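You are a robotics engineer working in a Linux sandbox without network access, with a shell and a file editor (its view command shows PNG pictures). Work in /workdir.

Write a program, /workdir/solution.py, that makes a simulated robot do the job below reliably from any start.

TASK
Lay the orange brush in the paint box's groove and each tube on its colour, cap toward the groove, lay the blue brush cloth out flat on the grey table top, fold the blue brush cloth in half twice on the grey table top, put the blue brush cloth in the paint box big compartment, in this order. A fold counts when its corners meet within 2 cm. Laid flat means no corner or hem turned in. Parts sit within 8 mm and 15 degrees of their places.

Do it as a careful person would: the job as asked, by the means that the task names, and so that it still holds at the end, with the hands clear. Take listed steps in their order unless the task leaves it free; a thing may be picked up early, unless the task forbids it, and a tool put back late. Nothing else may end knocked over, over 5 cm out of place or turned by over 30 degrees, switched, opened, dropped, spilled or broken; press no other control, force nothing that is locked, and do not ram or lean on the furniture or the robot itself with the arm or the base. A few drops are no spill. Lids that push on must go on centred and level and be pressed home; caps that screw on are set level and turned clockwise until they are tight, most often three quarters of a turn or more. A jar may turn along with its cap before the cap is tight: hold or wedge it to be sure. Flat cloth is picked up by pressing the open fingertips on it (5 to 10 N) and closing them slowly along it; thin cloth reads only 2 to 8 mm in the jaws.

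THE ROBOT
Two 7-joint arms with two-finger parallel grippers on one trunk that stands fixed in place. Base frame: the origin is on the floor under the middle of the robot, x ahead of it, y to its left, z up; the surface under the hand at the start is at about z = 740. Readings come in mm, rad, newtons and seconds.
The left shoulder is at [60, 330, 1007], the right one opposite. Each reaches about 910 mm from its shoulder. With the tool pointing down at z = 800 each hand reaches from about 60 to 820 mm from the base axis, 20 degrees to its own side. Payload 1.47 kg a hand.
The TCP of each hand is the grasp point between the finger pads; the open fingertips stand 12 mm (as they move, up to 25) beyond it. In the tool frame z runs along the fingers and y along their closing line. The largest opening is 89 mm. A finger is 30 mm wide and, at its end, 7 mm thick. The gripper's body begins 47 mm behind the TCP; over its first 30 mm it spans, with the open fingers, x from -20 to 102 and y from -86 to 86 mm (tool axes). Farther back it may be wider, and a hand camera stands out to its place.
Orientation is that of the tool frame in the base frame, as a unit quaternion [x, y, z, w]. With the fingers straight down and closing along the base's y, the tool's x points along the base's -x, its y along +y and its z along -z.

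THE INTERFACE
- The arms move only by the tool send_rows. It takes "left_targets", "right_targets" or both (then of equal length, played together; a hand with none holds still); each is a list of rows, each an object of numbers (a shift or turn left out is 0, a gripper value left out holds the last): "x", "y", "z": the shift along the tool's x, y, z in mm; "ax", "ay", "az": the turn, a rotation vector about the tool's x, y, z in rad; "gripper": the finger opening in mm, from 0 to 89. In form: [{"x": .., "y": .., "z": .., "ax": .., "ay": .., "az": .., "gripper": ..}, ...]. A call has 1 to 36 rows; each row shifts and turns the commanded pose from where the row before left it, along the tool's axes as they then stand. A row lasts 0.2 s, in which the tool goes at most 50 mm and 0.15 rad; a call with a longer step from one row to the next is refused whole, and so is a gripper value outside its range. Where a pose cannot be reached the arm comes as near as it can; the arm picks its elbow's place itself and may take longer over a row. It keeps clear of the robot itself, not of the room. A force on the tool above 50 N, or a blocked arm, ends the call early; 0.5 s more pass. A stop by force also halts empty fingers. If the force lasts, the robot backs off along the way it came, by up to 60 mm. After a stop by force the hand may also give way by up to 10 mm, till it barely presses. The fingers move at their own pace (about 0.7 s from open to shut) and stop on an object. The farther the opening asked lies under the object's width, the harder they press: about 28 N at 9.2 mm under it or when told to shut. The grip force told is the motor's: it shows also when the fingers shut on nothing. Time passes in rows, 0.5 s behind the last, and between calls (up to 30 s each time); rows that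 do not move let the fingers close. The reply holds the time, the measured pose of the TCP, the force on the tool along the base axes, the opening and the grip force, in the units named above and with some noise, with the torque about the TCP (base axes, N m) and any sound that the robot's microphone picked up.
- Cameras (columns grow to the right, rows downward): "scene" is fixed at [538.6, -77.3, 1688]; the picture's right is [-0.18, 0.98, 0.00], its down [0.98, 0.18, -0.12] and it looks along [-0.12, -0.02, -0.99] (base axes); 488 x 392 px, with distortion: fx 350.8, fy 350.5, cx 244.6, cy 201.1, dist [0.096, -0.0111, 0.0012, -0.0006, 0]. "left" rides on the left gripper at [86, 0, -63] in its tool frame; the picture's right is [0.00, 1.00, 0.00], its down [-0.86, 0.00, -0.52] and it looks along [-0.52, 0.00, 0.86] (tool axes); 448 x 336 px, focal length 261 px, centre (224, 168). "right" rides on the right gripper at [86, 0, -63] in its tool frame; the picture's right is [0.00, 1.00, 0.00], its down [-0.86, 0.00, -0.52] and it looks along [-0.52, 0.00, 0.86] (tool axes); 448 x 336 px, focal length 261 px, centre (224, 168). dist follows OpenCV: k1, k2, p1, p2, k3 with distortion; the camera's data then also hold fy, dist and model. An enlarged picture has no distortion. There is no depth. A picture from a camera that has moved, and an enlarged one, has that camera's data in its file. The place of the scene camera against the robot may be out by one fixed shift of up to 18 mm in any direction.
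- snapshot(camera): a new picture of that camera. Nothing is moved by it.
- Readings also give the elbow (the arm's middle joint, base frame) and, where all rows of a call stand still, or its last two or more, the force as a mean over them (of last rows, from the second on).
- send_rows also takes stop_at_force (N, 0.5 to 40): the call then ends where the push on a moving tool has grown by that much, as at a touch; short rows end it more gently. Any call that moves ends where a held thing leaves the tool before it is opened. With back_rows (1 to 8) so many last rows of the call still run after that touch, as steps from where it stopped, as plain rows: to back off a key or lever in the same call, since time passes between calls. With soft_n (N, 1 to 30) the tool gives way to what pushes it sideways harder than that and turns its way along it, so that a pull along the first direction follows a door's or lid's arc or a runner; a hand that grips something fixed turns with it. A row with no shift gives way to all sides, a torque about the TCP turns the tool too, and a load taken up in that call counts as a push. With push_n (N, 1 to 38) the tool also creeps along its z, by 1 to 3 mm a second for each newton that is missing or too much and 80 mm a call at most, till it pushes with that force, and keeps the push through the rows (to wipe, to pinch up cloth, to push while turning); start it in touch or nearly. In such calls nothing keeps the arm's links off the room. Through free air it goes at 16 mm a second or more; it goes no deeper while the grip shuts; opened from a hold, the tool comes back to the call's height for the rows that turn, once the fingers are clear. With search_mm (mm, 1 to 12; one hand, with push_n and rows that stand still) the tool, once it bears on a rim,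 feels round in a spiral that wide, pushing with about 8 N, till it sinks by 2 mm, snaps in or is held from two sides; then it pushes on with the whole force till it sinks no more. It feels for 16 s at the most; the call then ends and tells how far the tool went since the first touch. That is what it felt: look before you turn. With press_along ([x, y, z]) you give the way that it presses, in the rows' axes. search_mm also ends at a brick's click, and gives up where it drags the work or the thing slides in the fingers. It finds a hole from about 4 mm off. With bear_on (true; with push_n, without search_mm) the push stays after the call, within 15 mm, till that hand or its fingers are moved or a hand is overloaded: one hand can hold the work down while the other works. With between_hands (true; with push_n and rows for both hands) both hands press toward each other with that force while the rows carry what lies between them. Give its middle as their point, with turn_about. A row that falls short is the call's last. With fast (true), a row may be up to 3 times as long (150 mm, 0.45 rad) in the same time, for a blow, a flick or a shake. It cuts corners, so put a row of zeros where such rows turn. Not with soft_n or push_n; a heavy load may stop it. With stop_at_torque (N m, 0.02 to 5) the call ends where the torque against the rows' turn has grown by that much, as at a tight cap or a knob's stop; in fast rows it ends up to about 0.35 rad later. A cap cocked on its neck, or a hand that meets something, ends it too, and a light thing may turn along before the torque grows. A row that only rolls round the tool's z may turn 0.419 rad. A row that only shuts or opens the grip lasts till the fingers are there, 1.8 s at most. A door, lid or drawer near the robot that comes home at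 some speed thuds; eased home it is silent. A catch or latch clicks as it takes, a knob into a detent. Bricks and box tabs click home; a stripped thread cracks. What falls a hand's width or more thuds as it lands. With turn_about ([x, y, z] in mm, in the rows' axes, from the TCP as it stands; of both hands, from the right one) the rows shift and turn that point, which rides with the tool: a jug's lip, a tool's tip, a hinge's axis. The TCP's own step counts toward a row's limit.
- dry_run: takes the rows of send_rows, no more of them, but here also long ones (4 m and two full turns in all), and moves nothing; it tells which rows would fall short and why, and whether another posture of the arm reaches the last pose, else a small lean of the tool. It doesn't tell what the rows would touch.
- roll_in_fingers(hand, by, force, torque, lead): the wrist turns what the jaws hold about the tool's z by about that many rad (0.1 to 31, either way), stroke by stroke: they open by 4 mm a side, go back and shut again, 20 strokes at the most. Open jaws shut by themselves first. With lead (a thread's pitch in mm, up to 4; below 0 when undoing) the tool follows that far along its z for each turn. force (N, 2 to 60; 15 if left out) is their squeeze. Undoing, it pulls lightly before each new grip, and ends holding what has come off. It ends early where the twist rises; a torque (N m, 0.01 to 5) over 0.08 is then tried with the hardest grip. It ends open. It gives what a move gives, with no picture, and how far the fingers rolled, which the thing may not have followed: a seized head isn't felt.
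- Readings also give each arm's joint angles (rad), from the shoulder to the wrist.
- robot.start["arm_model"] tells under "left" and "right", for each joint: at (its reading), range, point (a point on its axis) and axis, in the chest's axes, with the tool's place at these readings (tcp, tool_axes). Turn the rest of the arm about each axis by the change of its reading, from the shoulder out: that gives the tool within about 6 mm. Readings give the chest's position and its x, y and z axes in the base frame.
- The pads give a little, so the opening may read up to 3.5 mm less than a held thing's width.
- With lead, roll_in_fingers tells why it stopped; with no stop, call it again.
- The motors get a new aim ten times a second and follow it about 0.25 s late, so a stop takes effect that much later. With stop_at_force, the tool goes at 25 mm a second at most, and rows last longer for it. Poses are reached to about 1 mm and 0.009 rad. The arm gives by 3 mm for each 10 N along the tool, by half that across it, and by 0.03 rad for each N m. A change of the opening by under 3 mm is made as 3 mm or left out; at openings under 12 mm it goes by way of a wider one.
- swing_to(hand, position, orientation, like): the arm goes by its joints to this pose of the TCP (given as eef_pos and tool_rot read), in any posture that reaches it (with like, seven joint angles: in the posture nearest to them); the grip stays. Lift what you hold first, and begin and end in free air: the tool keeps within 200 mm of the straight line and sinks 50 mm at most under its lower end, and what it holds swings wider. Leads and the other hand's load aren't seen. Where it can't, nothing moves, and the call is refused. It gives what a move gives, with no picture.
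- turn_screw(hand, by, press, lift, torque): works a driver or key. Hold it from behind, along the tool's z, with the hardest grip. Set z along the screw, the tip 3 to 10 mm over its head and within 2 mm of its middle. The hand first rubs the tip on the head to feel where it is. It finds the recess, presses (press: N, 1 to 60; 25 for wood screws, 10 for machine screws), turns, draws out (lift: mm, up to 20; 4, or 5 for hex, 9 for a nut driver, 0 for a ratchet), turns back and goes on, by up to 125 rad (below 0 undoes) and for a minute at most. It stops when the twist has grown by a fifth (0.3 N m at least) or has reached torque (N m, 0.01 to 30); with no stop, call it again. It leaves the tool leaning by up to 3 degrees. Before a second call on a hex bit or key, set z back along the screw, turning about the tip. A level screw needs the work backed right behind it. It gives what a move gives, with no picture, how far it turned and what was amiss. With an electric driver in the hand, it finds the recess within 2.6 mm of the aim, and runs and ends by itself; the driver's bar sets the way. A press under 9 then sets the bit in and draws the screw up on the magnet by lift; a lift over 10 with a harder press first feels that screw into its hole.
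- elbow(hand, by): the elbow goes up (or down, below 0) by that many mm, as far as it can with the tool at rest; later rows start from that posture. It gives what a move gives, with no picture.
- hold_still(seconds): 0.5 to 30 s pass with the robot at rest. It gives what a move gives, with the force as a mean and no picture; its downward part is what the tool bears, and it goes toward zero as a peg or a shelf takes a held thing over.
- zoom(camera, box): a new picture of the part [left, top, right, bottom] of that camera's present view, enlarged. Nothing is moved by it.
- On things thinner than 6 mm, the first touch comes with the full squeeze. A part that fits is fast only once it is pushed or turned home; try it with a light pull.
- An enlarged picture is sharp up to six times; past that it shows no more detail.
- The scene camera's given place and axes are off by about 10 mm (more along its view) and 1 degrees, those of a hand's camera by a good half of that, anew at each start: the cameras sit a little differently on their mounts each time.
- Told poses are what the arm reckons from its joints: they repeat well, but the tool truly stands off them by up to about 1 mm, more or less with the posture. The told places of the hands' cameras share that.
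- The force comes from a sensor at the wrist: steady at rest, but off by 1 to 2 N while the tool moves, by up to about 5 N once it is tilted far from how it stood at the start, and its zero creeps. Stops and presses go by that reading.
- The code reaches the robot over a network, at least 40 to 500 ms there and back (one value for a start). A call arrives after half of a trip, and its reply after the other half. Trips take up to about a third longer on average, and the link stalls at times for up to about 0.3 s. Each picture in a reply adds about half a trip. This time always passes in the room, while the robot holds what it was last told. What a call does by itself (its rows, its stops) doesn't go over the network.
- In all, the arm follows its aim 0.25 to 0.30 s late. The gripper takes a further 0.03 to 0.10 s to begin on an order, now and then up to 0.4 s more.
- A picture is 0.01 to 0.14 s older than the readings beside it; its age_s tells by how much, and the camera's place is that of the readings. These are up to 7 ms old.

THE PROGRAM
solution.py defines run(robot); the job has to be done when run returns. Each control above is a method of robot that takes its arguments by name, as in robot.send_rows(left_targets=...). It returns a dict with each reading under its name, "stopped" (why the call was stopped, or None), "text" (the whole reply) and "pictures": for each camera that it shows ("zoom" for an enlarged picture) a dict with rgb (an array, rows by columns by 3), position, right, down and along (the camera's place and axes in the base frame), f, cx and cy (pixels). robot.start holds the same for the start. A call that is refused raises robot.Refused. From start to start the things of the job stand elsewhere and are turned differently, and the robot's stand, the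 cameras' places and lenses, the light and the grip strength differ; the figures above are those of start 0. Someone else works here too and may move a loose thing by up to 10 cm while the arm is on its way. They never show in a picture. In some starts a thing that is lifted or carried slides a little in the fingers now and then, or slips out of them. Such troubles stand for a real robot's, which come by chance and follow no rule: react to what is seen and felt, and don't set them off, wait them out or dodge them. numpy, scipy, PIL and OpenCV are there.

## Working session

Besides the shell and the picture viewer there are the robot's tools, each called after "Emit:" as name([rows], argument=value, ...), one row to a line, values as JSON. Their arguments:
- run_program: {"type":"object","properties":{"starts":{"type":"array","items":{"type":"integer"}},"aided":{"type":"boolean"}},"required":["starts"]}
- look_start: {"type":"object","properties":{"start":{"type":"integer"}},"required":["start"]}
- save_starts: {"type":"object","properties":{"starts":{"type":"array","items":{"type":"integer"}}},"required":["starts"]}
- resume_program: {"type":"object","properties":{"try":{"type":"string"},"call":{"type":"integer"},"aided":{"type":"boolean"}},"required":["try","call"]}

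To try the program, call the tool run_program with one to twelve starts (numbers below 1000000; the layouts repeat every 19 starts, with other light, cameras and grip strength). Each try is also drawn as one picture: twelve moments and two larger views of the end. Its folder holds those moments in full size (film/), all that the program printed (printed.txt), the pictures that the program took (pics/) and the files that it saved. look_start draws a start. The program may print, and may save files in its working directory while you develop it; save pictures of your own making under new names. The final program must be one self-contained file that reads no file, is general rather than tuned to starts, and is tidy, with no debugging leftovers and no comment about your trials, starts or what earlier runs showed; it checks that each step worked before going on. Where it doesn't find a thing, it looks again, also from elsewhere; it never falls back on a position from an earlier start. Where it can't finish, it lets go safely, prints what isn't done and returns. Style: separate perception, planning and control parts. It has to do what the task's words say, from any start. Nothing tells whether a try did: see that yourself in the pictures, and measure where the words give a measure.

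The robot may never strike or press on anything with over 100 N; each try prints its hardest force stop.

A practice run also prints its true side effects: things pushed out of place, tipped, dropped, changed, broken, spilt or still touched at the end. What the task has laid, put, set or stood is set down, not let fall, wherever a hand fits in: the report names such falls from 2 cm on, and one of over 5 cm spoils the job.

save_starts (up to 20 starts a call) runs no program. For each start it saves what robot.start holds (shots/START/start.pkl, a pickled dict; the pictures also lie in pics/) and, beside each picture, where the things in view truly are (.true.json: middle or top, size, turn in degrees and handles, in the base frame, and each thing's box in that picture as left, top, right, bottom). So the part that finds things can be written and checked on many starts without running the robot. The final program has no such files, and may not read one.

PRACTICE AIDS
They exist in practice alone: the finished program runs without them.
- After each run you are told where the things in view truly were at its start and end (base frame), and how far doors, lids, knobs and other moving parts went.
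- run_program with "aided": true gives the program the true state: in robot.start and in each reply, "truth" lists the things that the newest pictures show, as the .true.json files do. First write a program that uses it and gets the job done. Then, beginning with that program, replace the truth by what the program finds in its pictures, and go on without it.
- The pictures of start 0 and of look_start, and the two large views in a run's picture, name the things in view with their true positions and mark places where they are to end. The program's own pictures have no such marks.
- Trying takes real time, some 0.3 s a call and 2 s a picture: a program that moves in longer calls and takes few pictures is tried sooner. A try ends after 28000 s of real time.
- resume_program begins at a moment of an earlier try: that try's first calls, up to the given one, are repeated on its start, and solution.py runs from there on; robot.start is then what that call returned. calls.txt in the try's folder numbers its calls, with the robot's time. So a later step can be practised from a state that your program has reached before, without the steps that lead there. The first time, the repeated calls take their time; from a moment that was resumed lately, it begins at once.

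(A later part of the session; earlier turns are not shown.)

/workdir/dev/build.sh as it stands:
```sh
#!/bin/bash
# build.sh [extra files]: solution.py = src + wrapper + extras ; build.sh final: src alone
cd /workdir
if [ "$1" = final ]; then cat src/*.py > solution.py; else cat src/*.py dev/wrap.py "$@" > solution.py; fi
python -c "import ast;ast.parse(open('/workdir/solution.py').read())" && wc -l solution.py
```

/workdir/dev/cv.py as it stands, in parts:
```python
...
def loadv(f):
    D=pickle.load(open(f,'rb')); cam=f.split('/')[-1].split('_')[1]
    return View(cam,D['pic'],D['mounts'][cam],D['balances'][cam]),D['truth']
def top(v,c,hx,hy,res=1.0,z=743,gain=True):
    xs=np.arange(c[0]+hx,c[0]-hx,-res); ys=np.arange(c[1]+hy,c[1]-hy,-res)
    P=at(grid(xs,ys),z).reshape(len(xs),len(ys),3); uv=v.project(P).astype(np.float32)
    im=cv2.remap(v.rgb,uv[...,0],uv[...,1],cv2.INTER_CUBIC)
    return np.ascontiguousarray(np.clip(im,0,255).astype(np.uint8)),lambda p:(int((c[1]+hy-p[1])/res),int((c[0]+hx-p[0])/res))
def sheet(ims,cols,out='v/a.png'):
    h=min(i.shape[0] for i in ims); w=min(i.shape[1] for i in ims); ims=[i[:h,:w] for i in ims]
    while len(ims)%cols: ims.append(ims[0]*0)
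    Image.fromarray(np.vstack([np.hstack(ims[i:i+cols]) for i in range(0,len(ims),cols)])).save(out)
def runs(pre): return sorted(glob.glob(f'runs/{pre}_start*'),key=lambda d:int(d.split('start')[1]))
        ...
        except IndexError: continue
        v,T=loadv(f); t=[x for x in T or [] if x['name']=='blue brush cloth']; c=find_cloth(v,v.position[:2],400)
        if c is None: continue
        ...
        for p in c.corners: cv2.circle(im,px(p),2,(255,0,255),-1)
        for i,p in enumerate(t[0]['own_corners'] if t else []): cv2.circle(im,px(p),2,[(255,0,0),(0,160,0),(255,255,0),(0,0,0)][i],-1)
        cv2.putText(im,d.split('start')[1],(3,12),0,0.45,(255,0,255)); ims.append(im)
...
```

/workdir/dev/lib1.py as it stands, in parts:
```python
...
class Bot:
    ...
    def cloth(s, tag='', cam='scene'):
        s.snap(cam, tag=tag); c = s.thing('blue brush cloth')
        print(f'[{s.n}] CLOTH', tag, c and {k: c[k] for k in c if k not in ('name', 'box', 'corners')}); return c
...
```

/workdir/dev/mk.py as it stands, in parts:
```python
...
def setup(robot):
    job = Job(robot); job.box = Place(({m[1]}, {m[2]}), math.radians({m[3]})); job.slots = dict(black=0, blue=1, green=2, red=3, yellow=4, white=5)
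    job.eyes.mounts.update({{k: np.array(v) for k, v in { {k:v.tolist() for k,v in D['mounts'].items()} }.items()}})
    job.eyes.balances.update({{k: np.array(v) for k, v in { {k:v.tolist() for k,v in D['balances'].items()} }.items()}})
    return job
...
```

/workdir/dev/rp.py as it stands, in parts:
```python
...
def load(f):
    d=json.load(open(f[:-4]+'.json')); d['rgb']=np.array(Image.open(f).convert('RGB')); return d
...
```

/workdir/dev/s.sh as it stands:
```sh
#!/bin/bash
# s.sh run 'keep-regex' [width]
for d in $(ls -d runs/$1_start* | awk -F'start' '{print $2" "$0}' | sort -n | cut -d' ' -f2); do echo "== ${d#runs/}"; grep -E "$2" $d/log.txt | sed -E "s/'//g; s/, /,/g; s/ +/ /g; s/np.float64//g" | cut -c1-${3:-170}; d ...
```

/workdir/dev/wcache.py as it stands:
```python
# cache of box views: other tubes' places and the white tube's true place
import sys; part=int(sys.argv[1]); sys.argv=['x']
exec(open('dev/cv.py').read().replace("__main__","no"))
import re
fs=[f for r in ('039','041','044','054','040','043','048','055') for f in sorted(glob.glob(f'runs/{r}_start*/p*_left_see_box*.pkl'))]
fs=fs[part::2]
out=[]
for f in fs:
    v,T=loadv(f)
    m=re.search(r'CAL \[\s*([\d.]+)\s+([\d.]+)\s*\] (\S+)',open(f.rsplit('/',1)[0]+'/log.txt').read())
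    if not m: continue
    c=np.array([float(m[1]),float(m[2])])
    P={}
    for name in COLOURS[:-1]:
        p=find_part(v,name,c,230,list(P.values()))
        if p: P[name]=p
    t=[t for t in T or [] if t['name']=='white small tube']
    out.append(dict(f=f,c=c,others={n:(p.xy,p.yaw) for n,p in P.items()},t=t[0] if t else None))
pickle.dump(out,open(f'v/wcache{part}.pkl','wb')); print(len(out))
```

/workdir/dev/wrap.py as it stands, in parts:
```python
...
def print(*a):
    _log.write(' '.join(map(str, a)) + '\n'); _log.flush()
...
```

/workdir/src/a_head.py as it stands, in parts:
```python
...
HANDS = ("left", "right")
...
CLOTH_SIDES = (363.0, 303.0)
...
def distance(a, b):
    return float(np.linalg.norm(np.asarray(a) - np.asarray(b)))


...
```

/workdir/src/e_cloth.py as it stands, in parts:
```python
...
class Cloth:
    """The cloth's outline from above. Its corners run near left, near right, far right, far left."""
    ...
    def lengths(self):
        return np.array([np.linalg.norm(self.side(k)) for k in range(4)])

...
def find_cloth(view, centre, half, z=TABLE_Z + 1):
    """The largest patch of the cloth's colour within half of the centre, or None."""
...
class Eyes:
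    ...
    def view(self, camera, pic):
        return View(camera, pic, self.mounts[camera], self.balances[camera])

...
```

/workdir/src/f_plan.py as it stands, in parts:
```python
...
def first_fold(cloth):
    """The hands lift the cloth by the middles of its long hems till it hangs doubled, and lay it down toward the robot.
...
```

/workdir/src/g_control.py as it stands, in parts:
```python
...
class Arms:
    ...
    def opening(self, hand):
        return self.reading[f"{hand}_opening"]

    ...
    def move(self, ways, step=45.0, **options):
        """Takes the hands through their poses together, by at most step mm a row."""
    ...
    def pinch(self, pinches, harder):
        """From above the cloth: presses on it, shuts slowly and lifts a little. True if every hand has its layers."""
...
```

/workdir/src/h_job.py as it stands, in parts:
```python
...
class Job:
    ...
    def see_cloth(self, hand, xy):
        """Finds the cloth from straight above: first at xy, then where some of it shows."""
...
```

```bash
cd /workdir && sed -i 's/fs=fs\[part::2\]/fs=[f for k,f in enumerate(fs) if k%2==0 or "055_" in f][part::2]/' dev/wcache.py && export OMP_NUM_THREADS=1 && (nohup python dev/wcache.py 0 > v/w0.log 2>&1 &) && (nohup python dev/wcache.py 1 > v/w1.log 2>&1 &) ; sed -n 160,200p runs/055_start347/calls.txt | cut -c1-150; ls runs/055_start347/*.pkl | tail -22; cat dev/cl.py dev/mk.py
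```

```text
160 377.4 s send_rows
161 378.9 s send_rows
162 385.0 s send_rows
163 392.1 s send_rows
164 398.4 s send_rows
165 403.0 s send_rows
166 407.2 s send_rows
167 409.0 s send_rows
168 412.2 s swing_to
169 413.0 s send_rows
170 413.1 s snapshot
171 415.9 s send_rows
172 416.0 s snapshot
173 417.2 s send_rows
174 418.4 s send_rows
175 420.0 s send_rows
176 422.6 s send_rows
177 423.6 s send_rows
178 424.4 s send_rows
179 430.4 s send_rows
180 433.1 s send_rows
181 433.1 s snapshot
182 435.9 s send_rows
183 436.0 s snapshot
184 437.2 s send_rows
185 438.4 s send_rows
186 440.0 s send_rows
187 442.8 s send_rows
188 443.9 s send_rows
189 449.5 s send_rows
190 453.3 s send_rows
191 455.7 s send_rows
192 455.8 s snapshot
193 458.8 s send_rows
194 463.5 s send_rows
195 463.6 s snapshot
196 468.7 s send_rows
197 468.8 s snapshot
198 470.1 s send_rows
199 471.2 s send_rows
200 472.9 s send_rows
runs/055_start347/p123_left_close.pkl
runs/055_start347/p134_left_see_box.pkl
runs/055_start347/p137_left_close.pkl
runs/055_start347/p148_left_see_box.pkl
runs/055_start347/p150_left_see_cloth.pkl
runs/055_start347/p152_left_close.pkl
runs/055_start347/p153_right_close.pkl
runs/055_start347/p163_right_see_cloth.pkl
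runs/055_start347/p168_left_close.pkl
runs/055_start347/p169_right_close.pkl
runs/055_start347/p182_right_see_cloth.pkl
runs/055_start347/p185_left_close.pkl
runs/055_start347/p186_right_close.pkl
runs/055_start347/p202_right_see_cloth.pkl
runs/055_start347/p204_right_close.pkl
runs/055_start347/p214_right_see_cloth.pkl
runs/055_start347/p216_right_close.pkl
runs/055_start347/p226_right_see_cloth.pkl
runs/055_start347/p229_left_see_box.pkl
runs/055_start347/p232_left_close.pkl
runs/055_start347/p243_left_see_box.pkl
runs/055_start347/p245_left_see_cloth.pkl
# cl.py run starts...: every view of the folded cloth
import sys; A=sys.argv[1:]; sys.argv=['x']
exec(open('dev/cv.py').read().replace("__main__","no"))
ims=[]
for d in runs(A[0]):
    if len(A)>1 and d.split('start')[1] not in A[1:]: continue
    for f in sorted(glob.glob(d+'/p*see_cloth*.pkl')):
        v,T=loadv(f); c=find_cloth(v,v.position[:2],400)
        if c is None or c.area>0.4*np.prod(CLOTH_SIDES): continue
        im,px=top(v,c.centre,118,105,0.8); cv2.putText(im,d.split('start')[1]+' '+f.split('/p')[-1][:3],(3,12),0,0.45,(255,0,255)); ims.append(im)
sheet(ims,6)
# mk.py rundir  (variant code on stdin): builds solution.py that resumes with that run's calibration
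import sys,glob,pickle,re,subprocess,numpy as np
d=sys.argv[1]; D=pickle.load(open(sorted(glob.glob(f'runs/{d}/p*.pkl'))[-1],'rb'))
lay=[l for l in open(f'runs/{d}/log.txt') if l.startswith(('LAYOUT','CAL'))][-1]
m=re.match(r'[A-Z]+ \[ *([\d.]+) +([\d.]+) *\] (\S+)',lay)
code=f'''
def setup(robot):
    job = Job(robot); job.box = Place(({m[1]}, {m[2]}), math.radians({m[3]})); job.slots = dict(black=0, blue=1, green=2, red=3, yellow=4, white=5)
    job.eyes.mounts.update({{k: np.array(v) for k, v in { {k:v.tolist() for k,v in D['mounts'].items()} }.items()}})
    job.eyes.balances.update({{k: np.array(v) for k, v in { {k:v.tolist() for k,v in D['balances'].items()} }.items()}})
    return job
'''
open('dev/xcur.py','w').write(code+''.join(open(f).read() for f in sys.argv[2:])+sys.stdin.read())
subprocess.run(['dev/build.sh','dev/xcur.py'],stdout=subprocess.DEVNULL)
```

```bash
cd /workdir && python - <<'EOF'
import sys; sys.argv=['x']
exec(open('dev/cv.py').read().replace("__main__","no"))
ims=[]
for r,ks in ((347,('202','214','226')),(348,None),(343,None)):
    fs=sorted(glob.glob(f'runs/055_start{r}/p*right_see_cloth.pkl'))[-3:]
    for f in fs:
        v,T=loadv(f); c=find_cloth(v,v.position[:2],400)
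        im,px=top(v,c.centre,125,175,0.6); cv2.putText(im,f[14:22],(3,12),0,0.45,(255,0,255)); ims.append(im)
        for p in c.corners: cv2.circle(im,px(p),2,(255,0,255),-1)
        print(f,c.corners.round().astype(int).tolist(),c.lengths.round())
sheet(ims,3)
EOF
```

```text
runs/055_start347/p202_right_see_cloth.pkl [[385, -8], [376, -306], [571, -310], [564, 5]] [298. 195. 315. 180.]
runs/055_start347/p214_right_see_cloth.pkl [[388, -9], [379, -305], [573, -307], [561, 7]] [296. 195. 315. 174.]
runs/055_start347/p226_right_see_cloth.pkl [[382, -162], [378, -313], [581, -298], [565, -151]] [151. 204. 148. 183.]
runs/055_start348/p174_right_see_cloth.pkl [[281, -2], [285, -302], [646, -302], [645, 3]] [300. 361. 305. 364.]
runs/055_start348/p193_right_see_cloth.pkl [[390, -3], [394, -307], [575, -299], [565, 8]] [304. 181. 307. 175.]
runs/055_start348/p209_right_see_cloth.pkl [[403, -150], [392, -301], [576, -295], [582, -147]] [152. 183. 148. 178.]
runs/055_start343/p167_right_see_cloth.pkl [[278, 1], [280, -302], [644, -302], [641, 2]] [303. 364. 304. 363.]
runs/055_start343/p190_right_see_cloth.pkl [[392, 1], [390, -304], [573, -298], [566, 9]] [306. 183. 307. 175.]
runs/055_start343/p202_right_see_cloth.pkl [[400, -151], [390, -297], [573, -310], [581, -149]] [146. 183. 161. 182.]
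```

View /workdir/v/a.png

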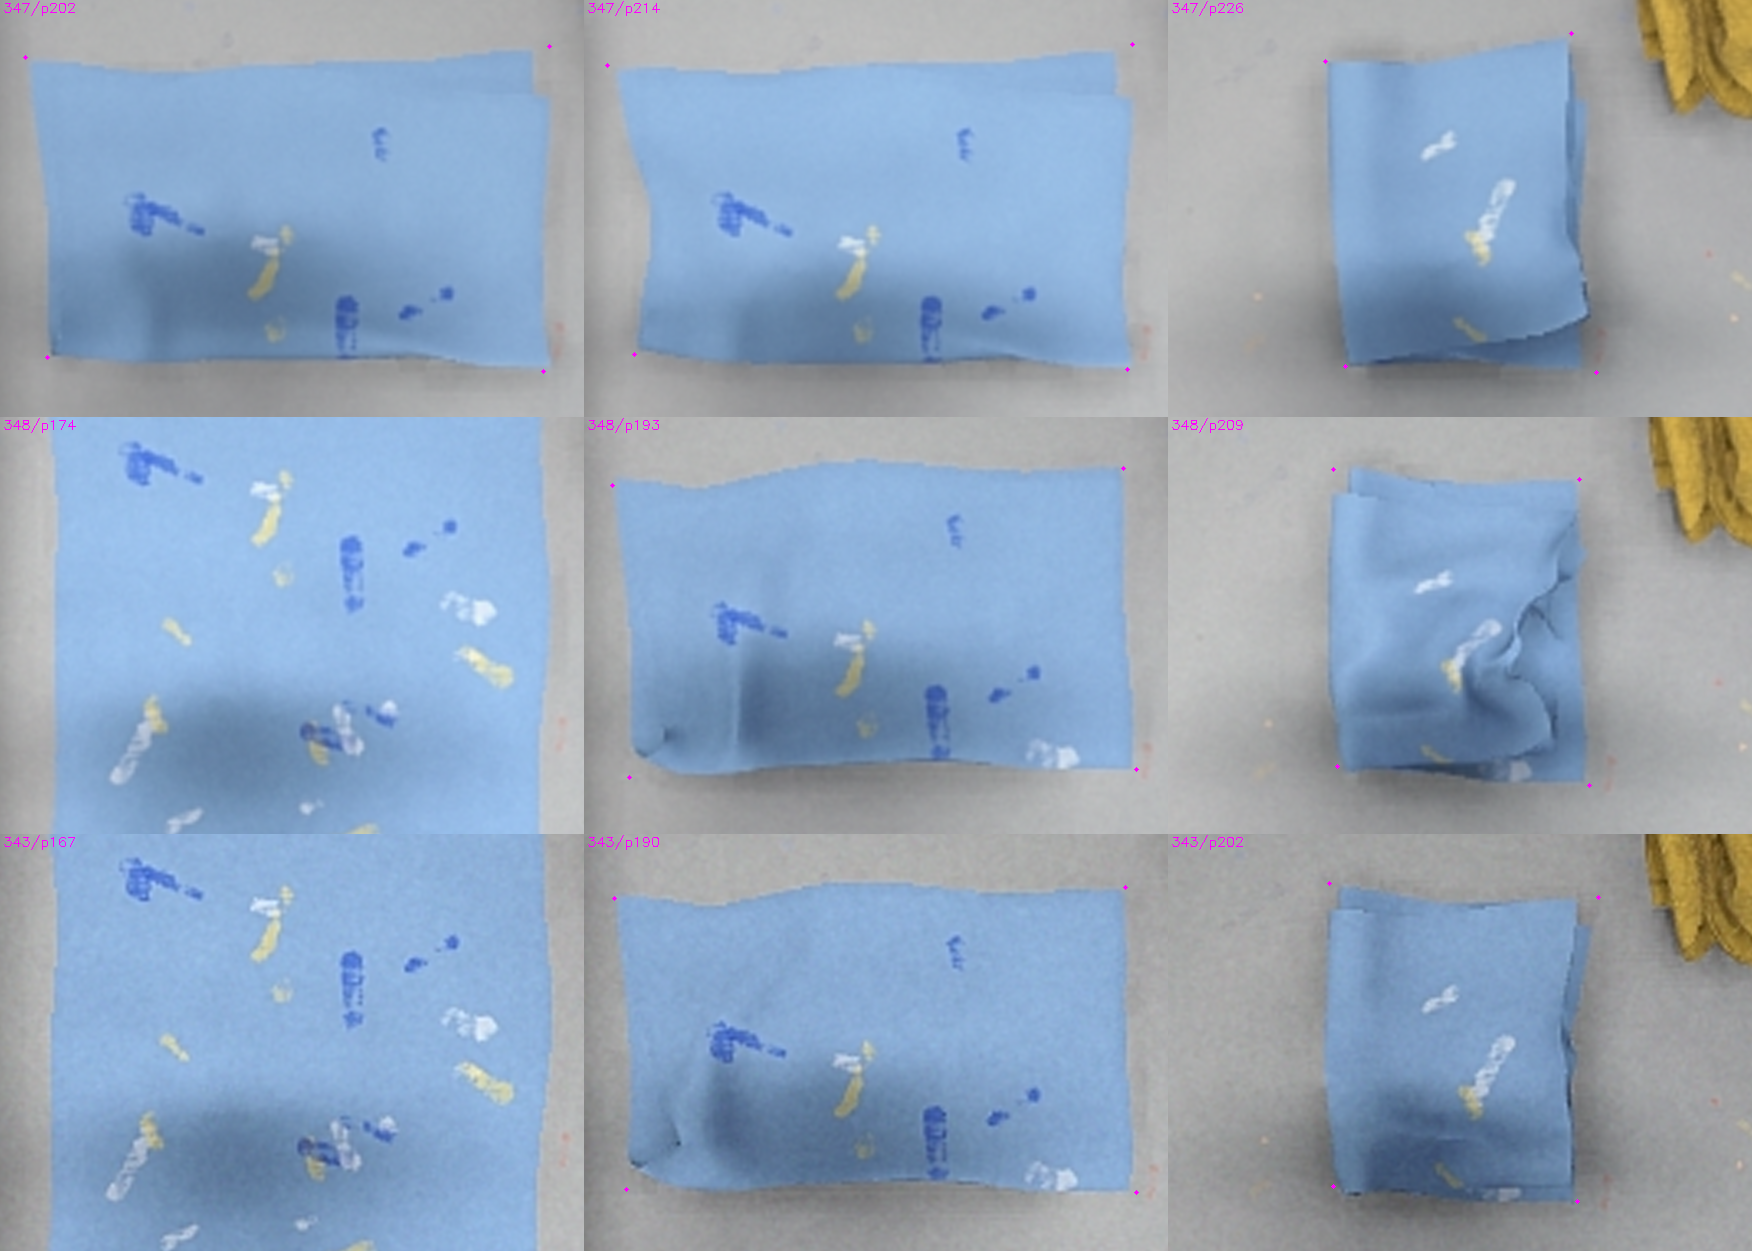

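```bash
cd /workdir && cat > dev/f1.py <<'EOF'
# f1.py runs...: the view after the first fold
import sys; A=sys.argv[1:]; sys.argv=['x']
exec(open('dev/cv.py').read().replace("__main__","no"))
ims=[]
for r in A:
  for d in runs(r):
    for f in sorted(glob.glob(d+'/p*right_see_cloth*.pkl')):
        v,T=loadv(f); c=find_cloth(v,v.position[:2],400)
        if c is None or not 0.4<c.area/np.prod(CLOTH_SIDES)<0.62: continue
        im,px=top(v,c.centre,108,168,1.1); im=np.clip((im.astype(float)-60)*1.5,0,255).astype(np.uint8)
        t=[x for x in T or [] if x['name']=='blue brush cloth']; s=''
        if t:
            C=np.array(t[0]['own_corners']); C=C[np.argsort(C[:,1])]; s=f'{distance(C[2],C[3]):.0f} {distance(C[0],C[1]):.0f}'
        cv2.putText(im,d[5:].replace('start','')+' '+s,(3,12),0,0.45,(255,0,255)); ims.append(im); break
sheet(ims,6)
EOF
python dev/f1.py 044 048 054 055; cat v/w0.log v/w1.log
```

```text
(no output)
```

View /workdir/v/a.png

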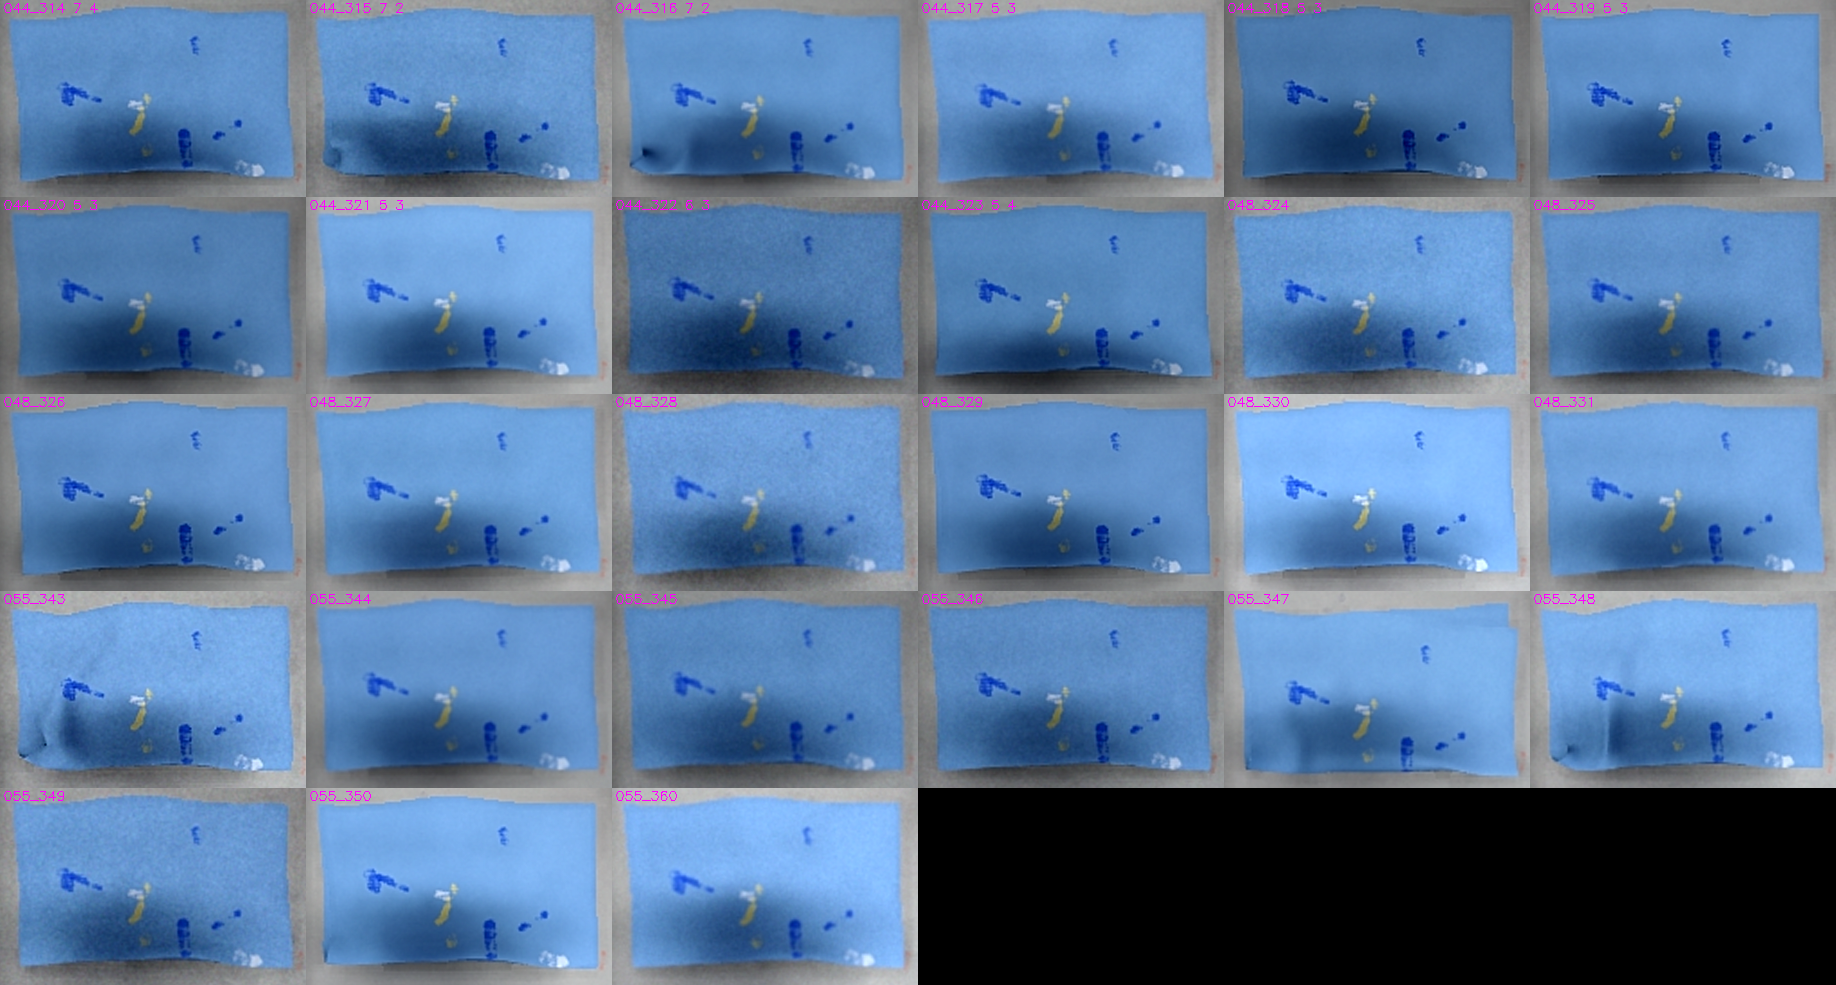

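```bash
cd /workdir && for s in 348 343 347; do echo $s; grep -n snapshot runs/055_start$s/calls.txt | tail -16 | awk '{printf "%s ", $1}' | sed 's/[0-9]*://g'; echo; done; grep -h "PINCH" runs/044_start31[4-7]/log.txt | tr '\n' ';'; echo; sed -n 130,160p runs/055_start348/calls.txt | tr '\n' ';'; cat dev/pe.py dev/r.sh;  cat v/w0.log v/w1.log
```

```text
348
121 131 134 136 137 145 150 151 162 167 176 179 181 191 193 195 
343
112 114 124 127 129 130 138 143 144 158 160 169 172 174 184 186 
347
127 135 140 141 152 155 156 170 172 181 183 192 195 197 207 209 
PINCH left 0 2.4;PINCH right 0 2.4;PINCH right 0 6.0;PINCH left 0 4.8;PINCH left 0 2.4;PINCH right 0 2.4;PINCH right 0 11.6;PINCH left 0 4.1;PINCH left 0 2.3;PINCH right 0 2.3;PINCH right 0 11.7;PINCH left 0 3.9;PINCH left 0 2.4;PINCH right 0 2.4;PINCH right 0 6.4;PINCH left 0 8.8;
130 328.2 s send_rows;131 328.4 s snapshot;132 337.9 s send_rows;133 339.2 s send_rows;134 339.4 s snapshot;135 343.9 s send_rows;136 344.1 s snapshot;137 344.3 s snapshot;138 345.8 s send_rows;139 347.1 s send_rows;140 348.6 s send_rows;141 355.6 s send_rows;142 357.1 s send_rows;143 361.1 s send_rows;144 365.4 s send_rows;145 365.5 s snapshot;146 370.0 s send_rows;147 371.5 s send_rows;148 373.8 s swing_to;149 375.2 s send_rows;150 375.4 s snapshot;151 375.6 s snapshot;152 376.9 s send_rows;153 378.2 s send_rows;154 380.0 s send_rows;155 383.6 s send_rows;156 384.7 s send_rows;157 390.6 s send_rows;158 397.5 s send_rows;159 404.7 s send_rows;160 408.6 s send_rows;import sys,glob,cv2,numpy as np
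ims=[]
for r in sys.argv[2:]:
  for f in sorted(glob.glob(f'runs/{r}_*/peek_*.png')):
    im=cv2.imread(f); cv2.putText(im,f.split('peek_')[1][:-4],(5,18),0,0.6,(255,0,255),2); ims.append(im)
c=int(sys.argv[1])
while len(ims)%c: ims.append(ims[0]*0)
cv2.imwrite('v/a.png',np.vstack([np.hstack(ims[i:i+c]) for i in range(0,len(ims),c)]))
#!/bin/bash
dev/s.sh $1 "${2:-RES|PINCH|CRASH|STOP|SHORT|Error}" ${3:-110} | tr '\n' ' ' | sed -E 's/== [0-9]+_start/\n/g; s/PINCH (left|right) [0-9] /o/g; s/RES//g; s/ +/ /g'; echo
```

```bash
cd /workdir && cat >> dev/xn.py <<'EOF'
def cloth_from(job, path):
    """the cloth as an earlier picture showed it"""
    D = pickle.load(open(path, 'rb')); v = job.eyes.view('right', D['pic']); job.cloth = find_cloth(v, v.position[:2], 400)
def zshot(job, tag, h, box=(124, 130, 324, 280)):
    z = job.arms.robot.zoom(camera=h, box=list(box))['pictures']['zoom']; cv2.imwrite(f'peek_{tag}.png', cv2.resize(z['rgb'], (448, 336))[..., ::-1])
EOF
cat > dev/inl.py <<'EOF'
# inl.py picture.pkl: prints code that rebuilds the cloth's corners as seen there
import sys; A=sys.argv[1:]; sys.argv=['x']
exec(open('dev/cv.py').read().replace("__main__","no"))
v,T=loadv(A[0]); c=find_cloth(v,v.position[:2],400)
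print(f"def known(job):\n    c = job.cloth = Cloth.__new__(Cloth); c.corners = np.array({c.corners.tolist()}); c.centre = c.corners.mean(0); return job\n")
EOF
python dev/inl.py runs/055_start348/p174_right_see_cloth.pkl > dev/xk.py
python dev/mk.py 055_start348 dev/xn.py dev/xk.py <<'EOF'
def experiment(robot):
    job = known(setup(robot)); A = job.arms; work = first_fold(job.cloth)
    A.pinch({h: w.pinch for h, w in work.items()}, 0)
    def both(tag):
        for h in HANDS: zshot(job, f'{tag}{h[0]}', h, (104, 120, 344, 300))
    both('a')
    A.move({h: w.way[:1] for h, w in work.items()}, 14); both('b')
    A.move({h: w.way[1:] for h, w in work.items()}, 14); both('c')
    A.move({h: w.out[:2] for h, w in work.items()}, 12); both('d')
    A.move({h: w.out[2:6] for h, w in work.items()}, 12); both('e')
    A.move({h: w.out[6:] for h, w in work.items()}, 12); both('f')
    job.see_cloth('right', job.cloth.centre + (30, 0))
EOF
```

```text
(no output)
```

Emit:
resume_program(try="055_start348", call=151, aided=true)

```text
start 348: the program ran to its end; ended at 436 s after 31 calls; force stops 0; side effects: none; picture: runs/056_start348/film.png
truly, at the start (base frame, mm): white small tube middle [548.0, 246.0, 754.0], turned -90.0 degrees; yellow small tube middle [444.0, 114.0, 754.0], turned 90.0 degrees; red small tube middle [548.0, 115.0, 754.0], turned 90.0 degrees; green small tube middle [444.0, 246.0, 754.0], turned -90.0 degrees; blue small tube middle [496.0, 114.0, 754.0], turned 90.0 degrees; black small tube middle [496.0, 246.0, 754.0], turned -90.0 degrees; blue brush cloth middle [738.0, 120.0, 745.0], its own corners [[575.0, 291.0, 748.0], [542.0, 3.0, 741.0], [900.0, -44.0, 741.0], [925.0, 257.0, 741.0]], 100% lying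 open; grey table top top [573.0, -270.0, 740.0], turned 90.0 degrees; paint box big compartment top [512.0, 180.0, 746.0], turned -90.0 degrees; canvas key middle [493.0, 419.0, 759.0], turned -180.0 degrees; canvas key middle [441.0, 419.0, 759.0], turned -180.0 degrees; canvas key middle [389.0, 419.0, 759.0], turned -180.0 degrees; canvas key middle [493.0, 499.0, 759.0], turned -180.0 degrees; canvas key middle [441.0, 499.0, 759.0], turned -180.0 degrees; key rest middle [415.0, 455.0, 748.0], turned -90.0 degrees; canvas key middle [389.0, 499.0, 759.0], turned -180.0 degrees
truly, at the end (base frame, mm): white small tube middle [322.0, 291.0, 754.0], turned -1.0 degrees; yellow small tube middle [325.0, 245.0, 754.0], turned -1.0 degrees; red small tube middle [324.0, 203.0, 754.0], turned 0.0 degrees; green small tube middle [323.0, 160.0, 754.0], turned 0.0 degrees; blue small tube middle [323.0, 113.0, 754.0], turned -2.0 degrees; black small tube middle [322.0, 77.0, 754.0], turned 4.0 degrees; orange brush middle [397.0, 179.0, 752.0], turned -90.0 degrees; blue brush cloth middle [486.0, -155.0, 742.0], its own corners [[570.0, 2.0, 741.0], [573.0, -301.0, 741.0], [575.0, -301.0, 743.0], [565.0, 1.0, 743.0]], 52% lying open; grey table top top [573.0, -270.0, 740.0], turned 90.0 degrees; paint box big compartment top [512.0, 180.0, 746.0], turned -90.0 degrees; canvas key middle [337.0, 499.0, 759.0], turned -180.0 degrees; canvas key middle [389.0, 499.0, 759.0], turned -180.0 degrees; canvas key middle [441.0, 499.0, 759.0], turned -180.0 degrees; canvas key middle [337.0, 419.0, 759.0], turned -180.0 degrees; canvas key middle [389.0, 419.0, 759.0], turned -180.0 degrees; key rest middle [415.0, 455.0, 748.0], turned -90.0 degrees
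```

```bash
cd /workdir && python dev/pe.py 4 056; cat v/w0.log v/w1.log; grep -E "^\[|PINCH" runs/056_start348/log.txt | grep -v PIC | cut -c1-230
```

```text
242
242
[1] t=376.9 move/pinch/experiment l [462.8, -24.0, 800.5] F=[0.4, -0.1, 0.2] o=48.0 j=[0.1 0.6 0.7] r [464.7, -277.8, 801.0] F=[0.1, 0.1, 0.2] o=48.0 j=[-0.   0.1  0.1]
[2] t=378.2 move/pinch/experiment l [462.4, -23.7, 769.6] F=[0.3, 0.0, -0.1] o=48.0 j=[0.1 0.6 0.6] r [464.9, -277.3, 770.1] F=[0.0, 0.3, 0.2] o=48.0 j=[0.  0.2 0.1]
[3] t=380.5 grip/pinch/experiment l [463.2, -24.4, 764.9] F=[-1.0, 2.0, 7.4] o=48.4 j=[0.2 0.6 0.6] r [466.1, -277.3, 764.7] F=[-1.0, 0.7, 7.0] o=47.2 j=[0.  0.2 0.1]
[4] t=393.6 pinch/experiment/run l [463.8, -25.2, 766.7] F=[-0.1, -0.5, 6.4] o=4.4 j=[0.2 0.6 0.6] r [466.3, -277.6, 766.2] F=[-1.6, 0.9, 6.6] o=2.4 j=[0.  0.2 0.1]
[5] t=395.3 move/pinch/experiment l [462.1, -23.4, 777.3] F=[0.4, -0.5, -0.3] o=2.4 j=[0.1 0.6 0.6] r [464.8, -277.7, 778.4] F=[0.0, 0.6, 0.2] o=2.4 j=[0.  0.2 0.1]
PINCH left 0 2.4
PINCH right 0 2.4
[8] t=397.8 move/experiment/run l [464.3, -24.9, 862.9] F=[0.1, -0.4, 0.1] o=2.4 j=[0.1 0.4 0.7] r [465.6, -277.3, 862.2] F=[-0.1, 0.4, -0.2] o=2.4 j=[ 0.  -0.   0.1]
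[11] t=403.4 move/experiment/run l [643.8, -22.0, 921.5] F=[0.0, 0.2, -0.2] o=2.4 j=[0.3 0.9 0.6] r [645.7, -277.6, 919.3] F=[0.0, 0.6, 0.2] o=2.4 j=[0.  0.4 0.1]
[12] t=409.9 move/experiment/run l [400.2, -24.7, 774.4] F=[0.1, -0.3, -0.3] o=2.4 j=[ 1.3  0.4 -0.4] r [402.1, -278.3, 773.4] F=[0.2, 0.5, 0.2] o=2.4 j=[ 2.   0.7 -1.4]
[15] t=411.4 move/experiment/run l [390.4, -24.1, 780.8] F=[0.5, 0.1, -0.1] o=29.6 j=[ 1.3  0.3 -0.5] r [392.0, -277.6, 779.3] F=[0.2, 0.3, 0.1] o=30.4 j=[ 2.1  0.7 -1.5]
[18] t=414.1 move/experiment/run l [405.4, -18.0, 819.5] F=[0.2, 0.0, -0.2] o=0.0 j=[ 0.9  0.3 -0.2] r [408.0, -284.2, 818.4] F=[0.0, 0.2, 0.1] o=0.0 j=[ 1.9  0.7 -1.7]
[21] t=418.4 move/experiment/run l [406.2, -17.6, 864.2] F=[0.2, 0.3, -0.1] o=0.0 j=[ 0.9  0.2 -0.2] r [407.6, -284.6, 863.9] F=[-0.1, 0.6, 0.0] o=0.0 j=[ 2.   0.7 -1.9]
[24] t=422.8 move/travel/rest l [328.6, 557.9, 1001.9] F=[0.2, 0.0, -0.2] o=88.8 j=[ 0.4 -0.7 -0.9]
[25] t=424.1 move/travel/rest l [330.6, 559.4, 1000.2] F=[0.2, -0.1, 0.0] o=88.8 j=[ 0.4 -0.7 -0.9]
[26] t=428.4 move/travel/look_down r [456.2, -150.7, 1161.0] F=[0.1, 0.4, 0.1] o=88.8 j=[ 2.5  0.8 -2.4]
[27] t=429.7 move/travel/look_down r [452.7, -150.9, 1161.4] F=[0.1, 0.4, 0.4] o=88.8 j=[ 2.5  0.8 -2.4]
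[28] t=431.5 move/go/rise r [453.0, -151.5, 1161.7] F=[0.1, 0.1, 0.3] o=88.8 j=[ 2.3  0.3 -2.1]
[29] SWING swing_to right ['travel', 'look_down', 'see_cloth', 'experiment'] [0.524, -0.503, 0.024, 2.147, -0.302, 1.042, 0.635] None
[30] t=435.6 move/go/unwind r [453.5, -150.6, 1161.6] F=[0.1, 0.5, 0.3] o=88.8 j=[ 0.5 -0.5  0. ]
```

View /workdir/v/a.png

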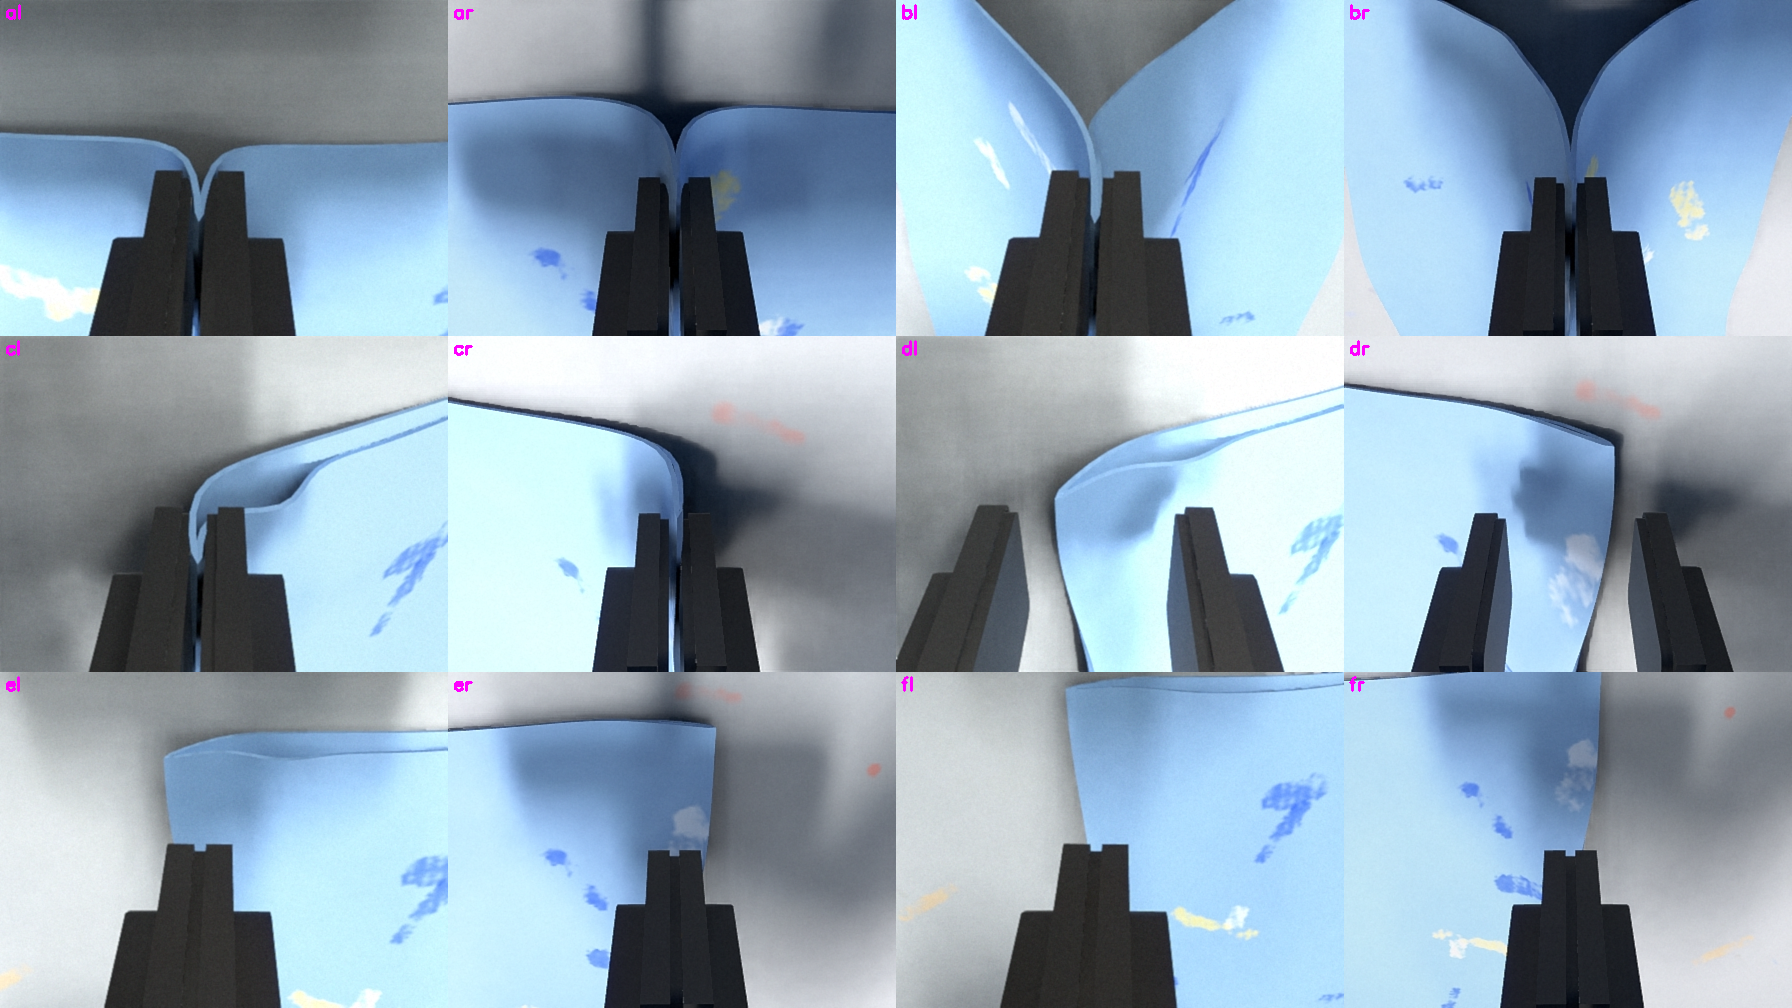

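```bash
cd /workdir && sed -n 140,172p runs/055_start347/calls.txt | tr '\n' ';'; python - <<'EOF'
import sys; sys.argv=['x']
exec(open('dev/cv.py').read().replace("__main__","no"))
ims=[]
for f in ['runs/055_start347/p182_right_see_cloth.pkl','runs/055_start348/p174_right_see_cloth.pkl']:
    v,T=loadv(f); c=find_cloth(v,v.position[:2],400)
    im,px=top(v,c.centre,210,200,1.25); ims.append(im)
    print(f,c.corners.round().astype(int).tolist(),c.lengths.round())
for f in ['runs/055_start347/p185_left_close.pkl','runs/055_start347/p186_right_close.pkl']:
    v,T=loadv(f); ims.append(v.pic['rgb'][:,64:384])
sheet(ims,4)
EOF
```

```text
140 326.3 s snapshot;141 326.5 s snapshot;142 327.7 s send_rows;143 328.9 s send_rows;144 331.1 s send_rows;145 339.9 s send_rows;146 341.4 s send_rows;147 342.2 s send_rows;148 348.2 s send_rows;149 352.8 s send_rows;150 354.0 s send_rows;151 358.2 s send_rows;152 358.3 s snapshot;153 363.4 s send_rows;154 364.6 s send_rows;155 364.7 s snapshot;156 364.8 s snapshot;157 366.1 s send_rows;158 367.3 s send_rows;159 369.4 s send_rows;160 377.4 s send_rows;161 378.9 s send_rows;162 385.0 s send_rows;163 392.1 s send_rows;164 398.4 s send_rows;165 403.0 s send_rows;166 407.2 s send_rows;167 409.0 s send_rows;168 412.2 s swing_to;169 413.0 s send_rows;170 413.1 s snapshot;171 415.9 s send_rows;172 416.0 s snapshot;runs/055_start347/p182_right_see_cloth.pkl [[305, 8], [297, -298], [618, -303], [624, -1]] [307. 321. 302. 319.]
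runs/055_start348/p174_right_see_cloth.pkl [[281, -2], [285, -302], [646, -302], [645, 3]] [300. 361. 305. 364.]
```

View /workdir/v/a.png

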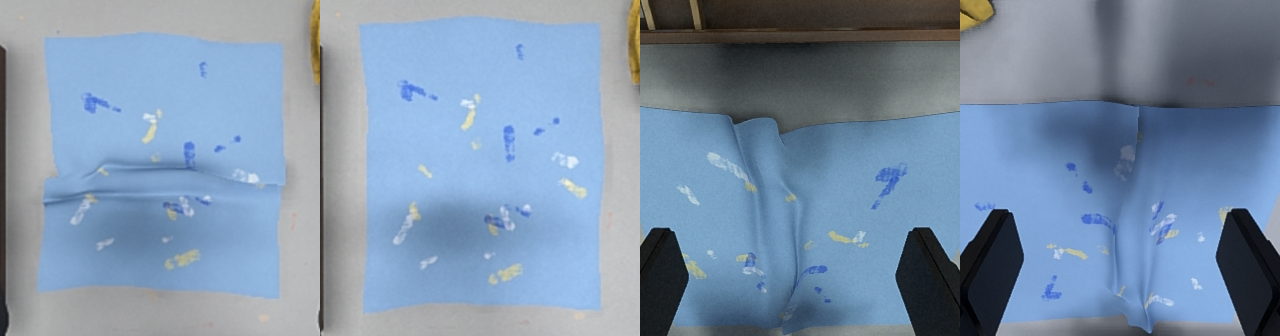

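```bash
cd /workdir && python dev/inl.py runs/055_start347/p163_right_see_cloth.pkl > dev/xk.py; cat dev/xk.py
python dev/mk.py 055_start347 dev/xn.py dev/xk.py <<'EOF'
def experiment(robot):
    job = known(setup(robot)); A = job.arms
    print('RES', robot.start['text'].replace('\n', ' | ')[:1500])
    for h in HANDS: zshot(job, f'a{h[0]}', h, (104, 120, 344, 300))
EOF
```

```text
def known(job):
    c = job.cloth = Cloth.__new__(Cloth); c.corners = np.array([[278.4682922363281, -2.5439043045043945], [276.5932312011719, -301.2979736328125], [640.0330200195312, -298.9127502441406], [641.35205078125, 1.0856859683990479]]); c.centre = c.corners.mean(0); return job
```

Emit:
resume_program(try="055_start347", call=146, aided=true)

```text
start 347: the program ran to its end; ended at 342 s after 2 calls; force stops 0; side effects: brush cloth is still touched; picture: runs/057_start347/film.png
truly, at the start (base frame, mm): white small tube middle [548.0, 246.0, 754.0], turned -90.0 degrees; yellow small tube middle [444.0, 114.0, 754.0], turned 90.0 degrees; red small tube middle [548.0, 115.0, 754.0], turned 90.0 degrees; green small tube middle [444.0, 246.0, 754.0], turned -90.0 degrees; blue small tube middle [496.0, 114.0, 754.0], turned 90.0 degrees; black small tube middle [496.0, 246.0, 754.0], turned -90.0 degrees; orange brush middle [589.0, 181.0, 752.0], turned -90.0 degrees; blue brush cloth middle [745.0, 186.0, 745.0], its own corners [[542.0, 306.0, 762.0], [589.0, 16.0, 757.0], [943.0, 66.0, 741.0], [894.0, 364.0, 741.0]], 100% lying open; grey table top top [573.0, -270.0, 740.0], turned 90.0 degrees; paint box big compartment top [512.0, 180.0, 746.0], turned -90.0 degrees; paint box middle [438.0, 180.0, 753.0], turned -90.0 degrees; canvas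 key middle [389.0, 419.0, 759.0], turned -180.0 degrees; canvas key middle [337.0, 419.0, 759.0], turned -180.0 degrees; canvas key middle [441.0, 419.0, 759.0], turned -180.0 degrees; canvas key middle [493.0, 419.0, 759.0], turned -180.0 degrees; key rest middle [415.0, 455.0, 748.0], turned -90.0 degrees
truly, at the end (base frame, mm): white small tube middle [325.0, 288.0, 754.0], turned -5.0 degrees; yellow small tube middle [322.0, 247.0, 754.0], turned -1.0 degrees; red small tube middle [323.0, 203.0, 754.0], turned 0.0 degrees; green small tube middle [325.0, 160.0, 754.0], turned 0.0 degrees; blue small tube middle [324.0, 118.0, 754.0], turned 0.0 degrees; black small tube middle [324.0, 77.0, 754.0], turned 4.0 degrees; orange brush middle [398.0, 178.0, 752.0], turned -90.0 degrees; blue brush cloth middle [468.0, -152.0, 743.0], its own corners [[310.0, 7.0, 741.0], [300.0, -295.0, 741.0], [620.0, -303.0, 741.0], [628.0, -1.0, 741.0]], 90% lying open; grey table top top [573.0, -270.0, 740.0], turned 90.0 degrees; paint box big compartment top [512.0, 181.0, 746.0], turned -90.0 degrees; paint box middle [438.0, 181.0, 753.0], turned -90.0 degrees; yellow t-shirt middle [644.0, -430.0, 775.0], its own corners (two of the hem, then the upper outer ends) [[564.0, -425.0, 742.0], [639.0, -407.0, 741.0], [661.0, -528.0, 741.0], [583.0, -357.0, 743.0]], the middle of its top edge [736.0, -482.0, 742.0], 17% lying open; canvas key middle [441.0, 419.0, 759.0], turned -180.0 degrees; canvas key middle [493.0, 419.0, 759.0], turned -180.0 degrees
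```

```bash
cd /workdir && grep RES runs/057_start347/log.txt; python dev/pe.py 2 057
```

```text
RES time_s: 341.4 | left_eef_pos: [459.7, -24.4, 775.0] | left_tool_rot: [0.702, 0.712, -0.004, 0.0] | left_wrist_force: [-0.7, -0.4, -0.7] | left_ft_torque: [0.04, -0.12, 0.0] | left_opening: 1.2 | left_finger_force: 23.2 | left_joint angles: [0.161, 0.585, 0.602, 1.96, -0.469, 0.74, 2.625] | left_elbow: [251.0, 269.0, 1227.1] | right_eef_pos: [458.0, -275.5, 777.9] | right_tool_rot: [0.711, -0.703, 0.001, 0.001] | right_wrist_force: [-0.2, -0.4, 0.5] | right_ft_torque: [0.06, -0.04, -0.01] | right_opening: 2.4 | right_finger_force: 23.0 | right_joint angles: [-0.042, 0.148, 0.173, 2.499, -0.058, 0.496, 1.737] | right_elbow: [155.1, -324.8, 1289.0] | left joints allow a turn about the tool's z of: [6.109, -1.396] | right joints allow a turn about the tool's z of: [1.396, -5.585] | chest position: [-0.0, 0.2, 1007.1] | chest axes: [[1.0, 0.0, 0.0], [0.0, 1.0, 0.0], [0.0, 0.0, 1.0]]
```

View /workdir/v/a.png

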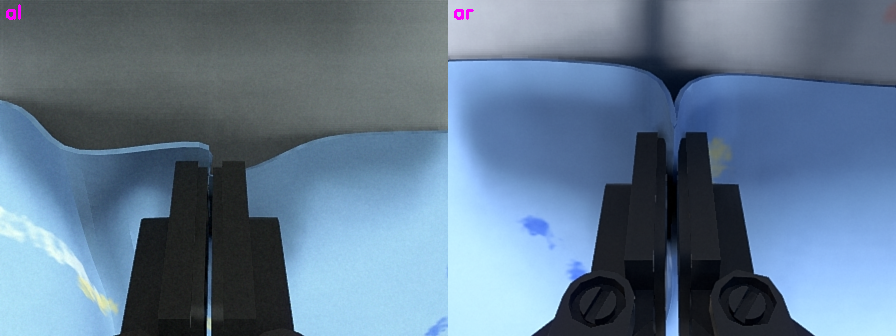

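```bash
cd /workdir && python dev/inl.py runs/055_start348/p174_right_see_cloth.pkl > dev/xk.py
python dev/mk.py 055_start348 dev/xn.py dev/xk.py <<'EOF'
def experiment(robot):
    job = known(setup(robot)); A = job.arms; work = first_fold(job.cloth)
    def both(tag):
        print('RES', tag, A.opening('left'), A.opening('right'))
        for h in HANDS[:1]: zshot(job, f'{tag}{h[0]}', h, (104, 120, 344, 300))
    both('a')
    A.move({h: w.way[:1] for h, w in work.items()}, 14); both('b')
    A.move({h: w.way[1:3] for h, w in work.items()}, 14); both('c')
    A.move({h: w.way[3:4] for h, w in work.items()}, 14); both('d')
    A.move({h: w.way[4:5] for h, w in work.items()}, 14); both('e')
    A.move({h: w.way[5:] for h, w in work.items()}, 14); both('f')
    A.move({h: w.out[:2] for h, w in work.items()}, 12); both('g')
    A.move({h: w.out[2:4] for h, w in work.items()}, 12); both('h')
EOF
```

```text
(no output)
```

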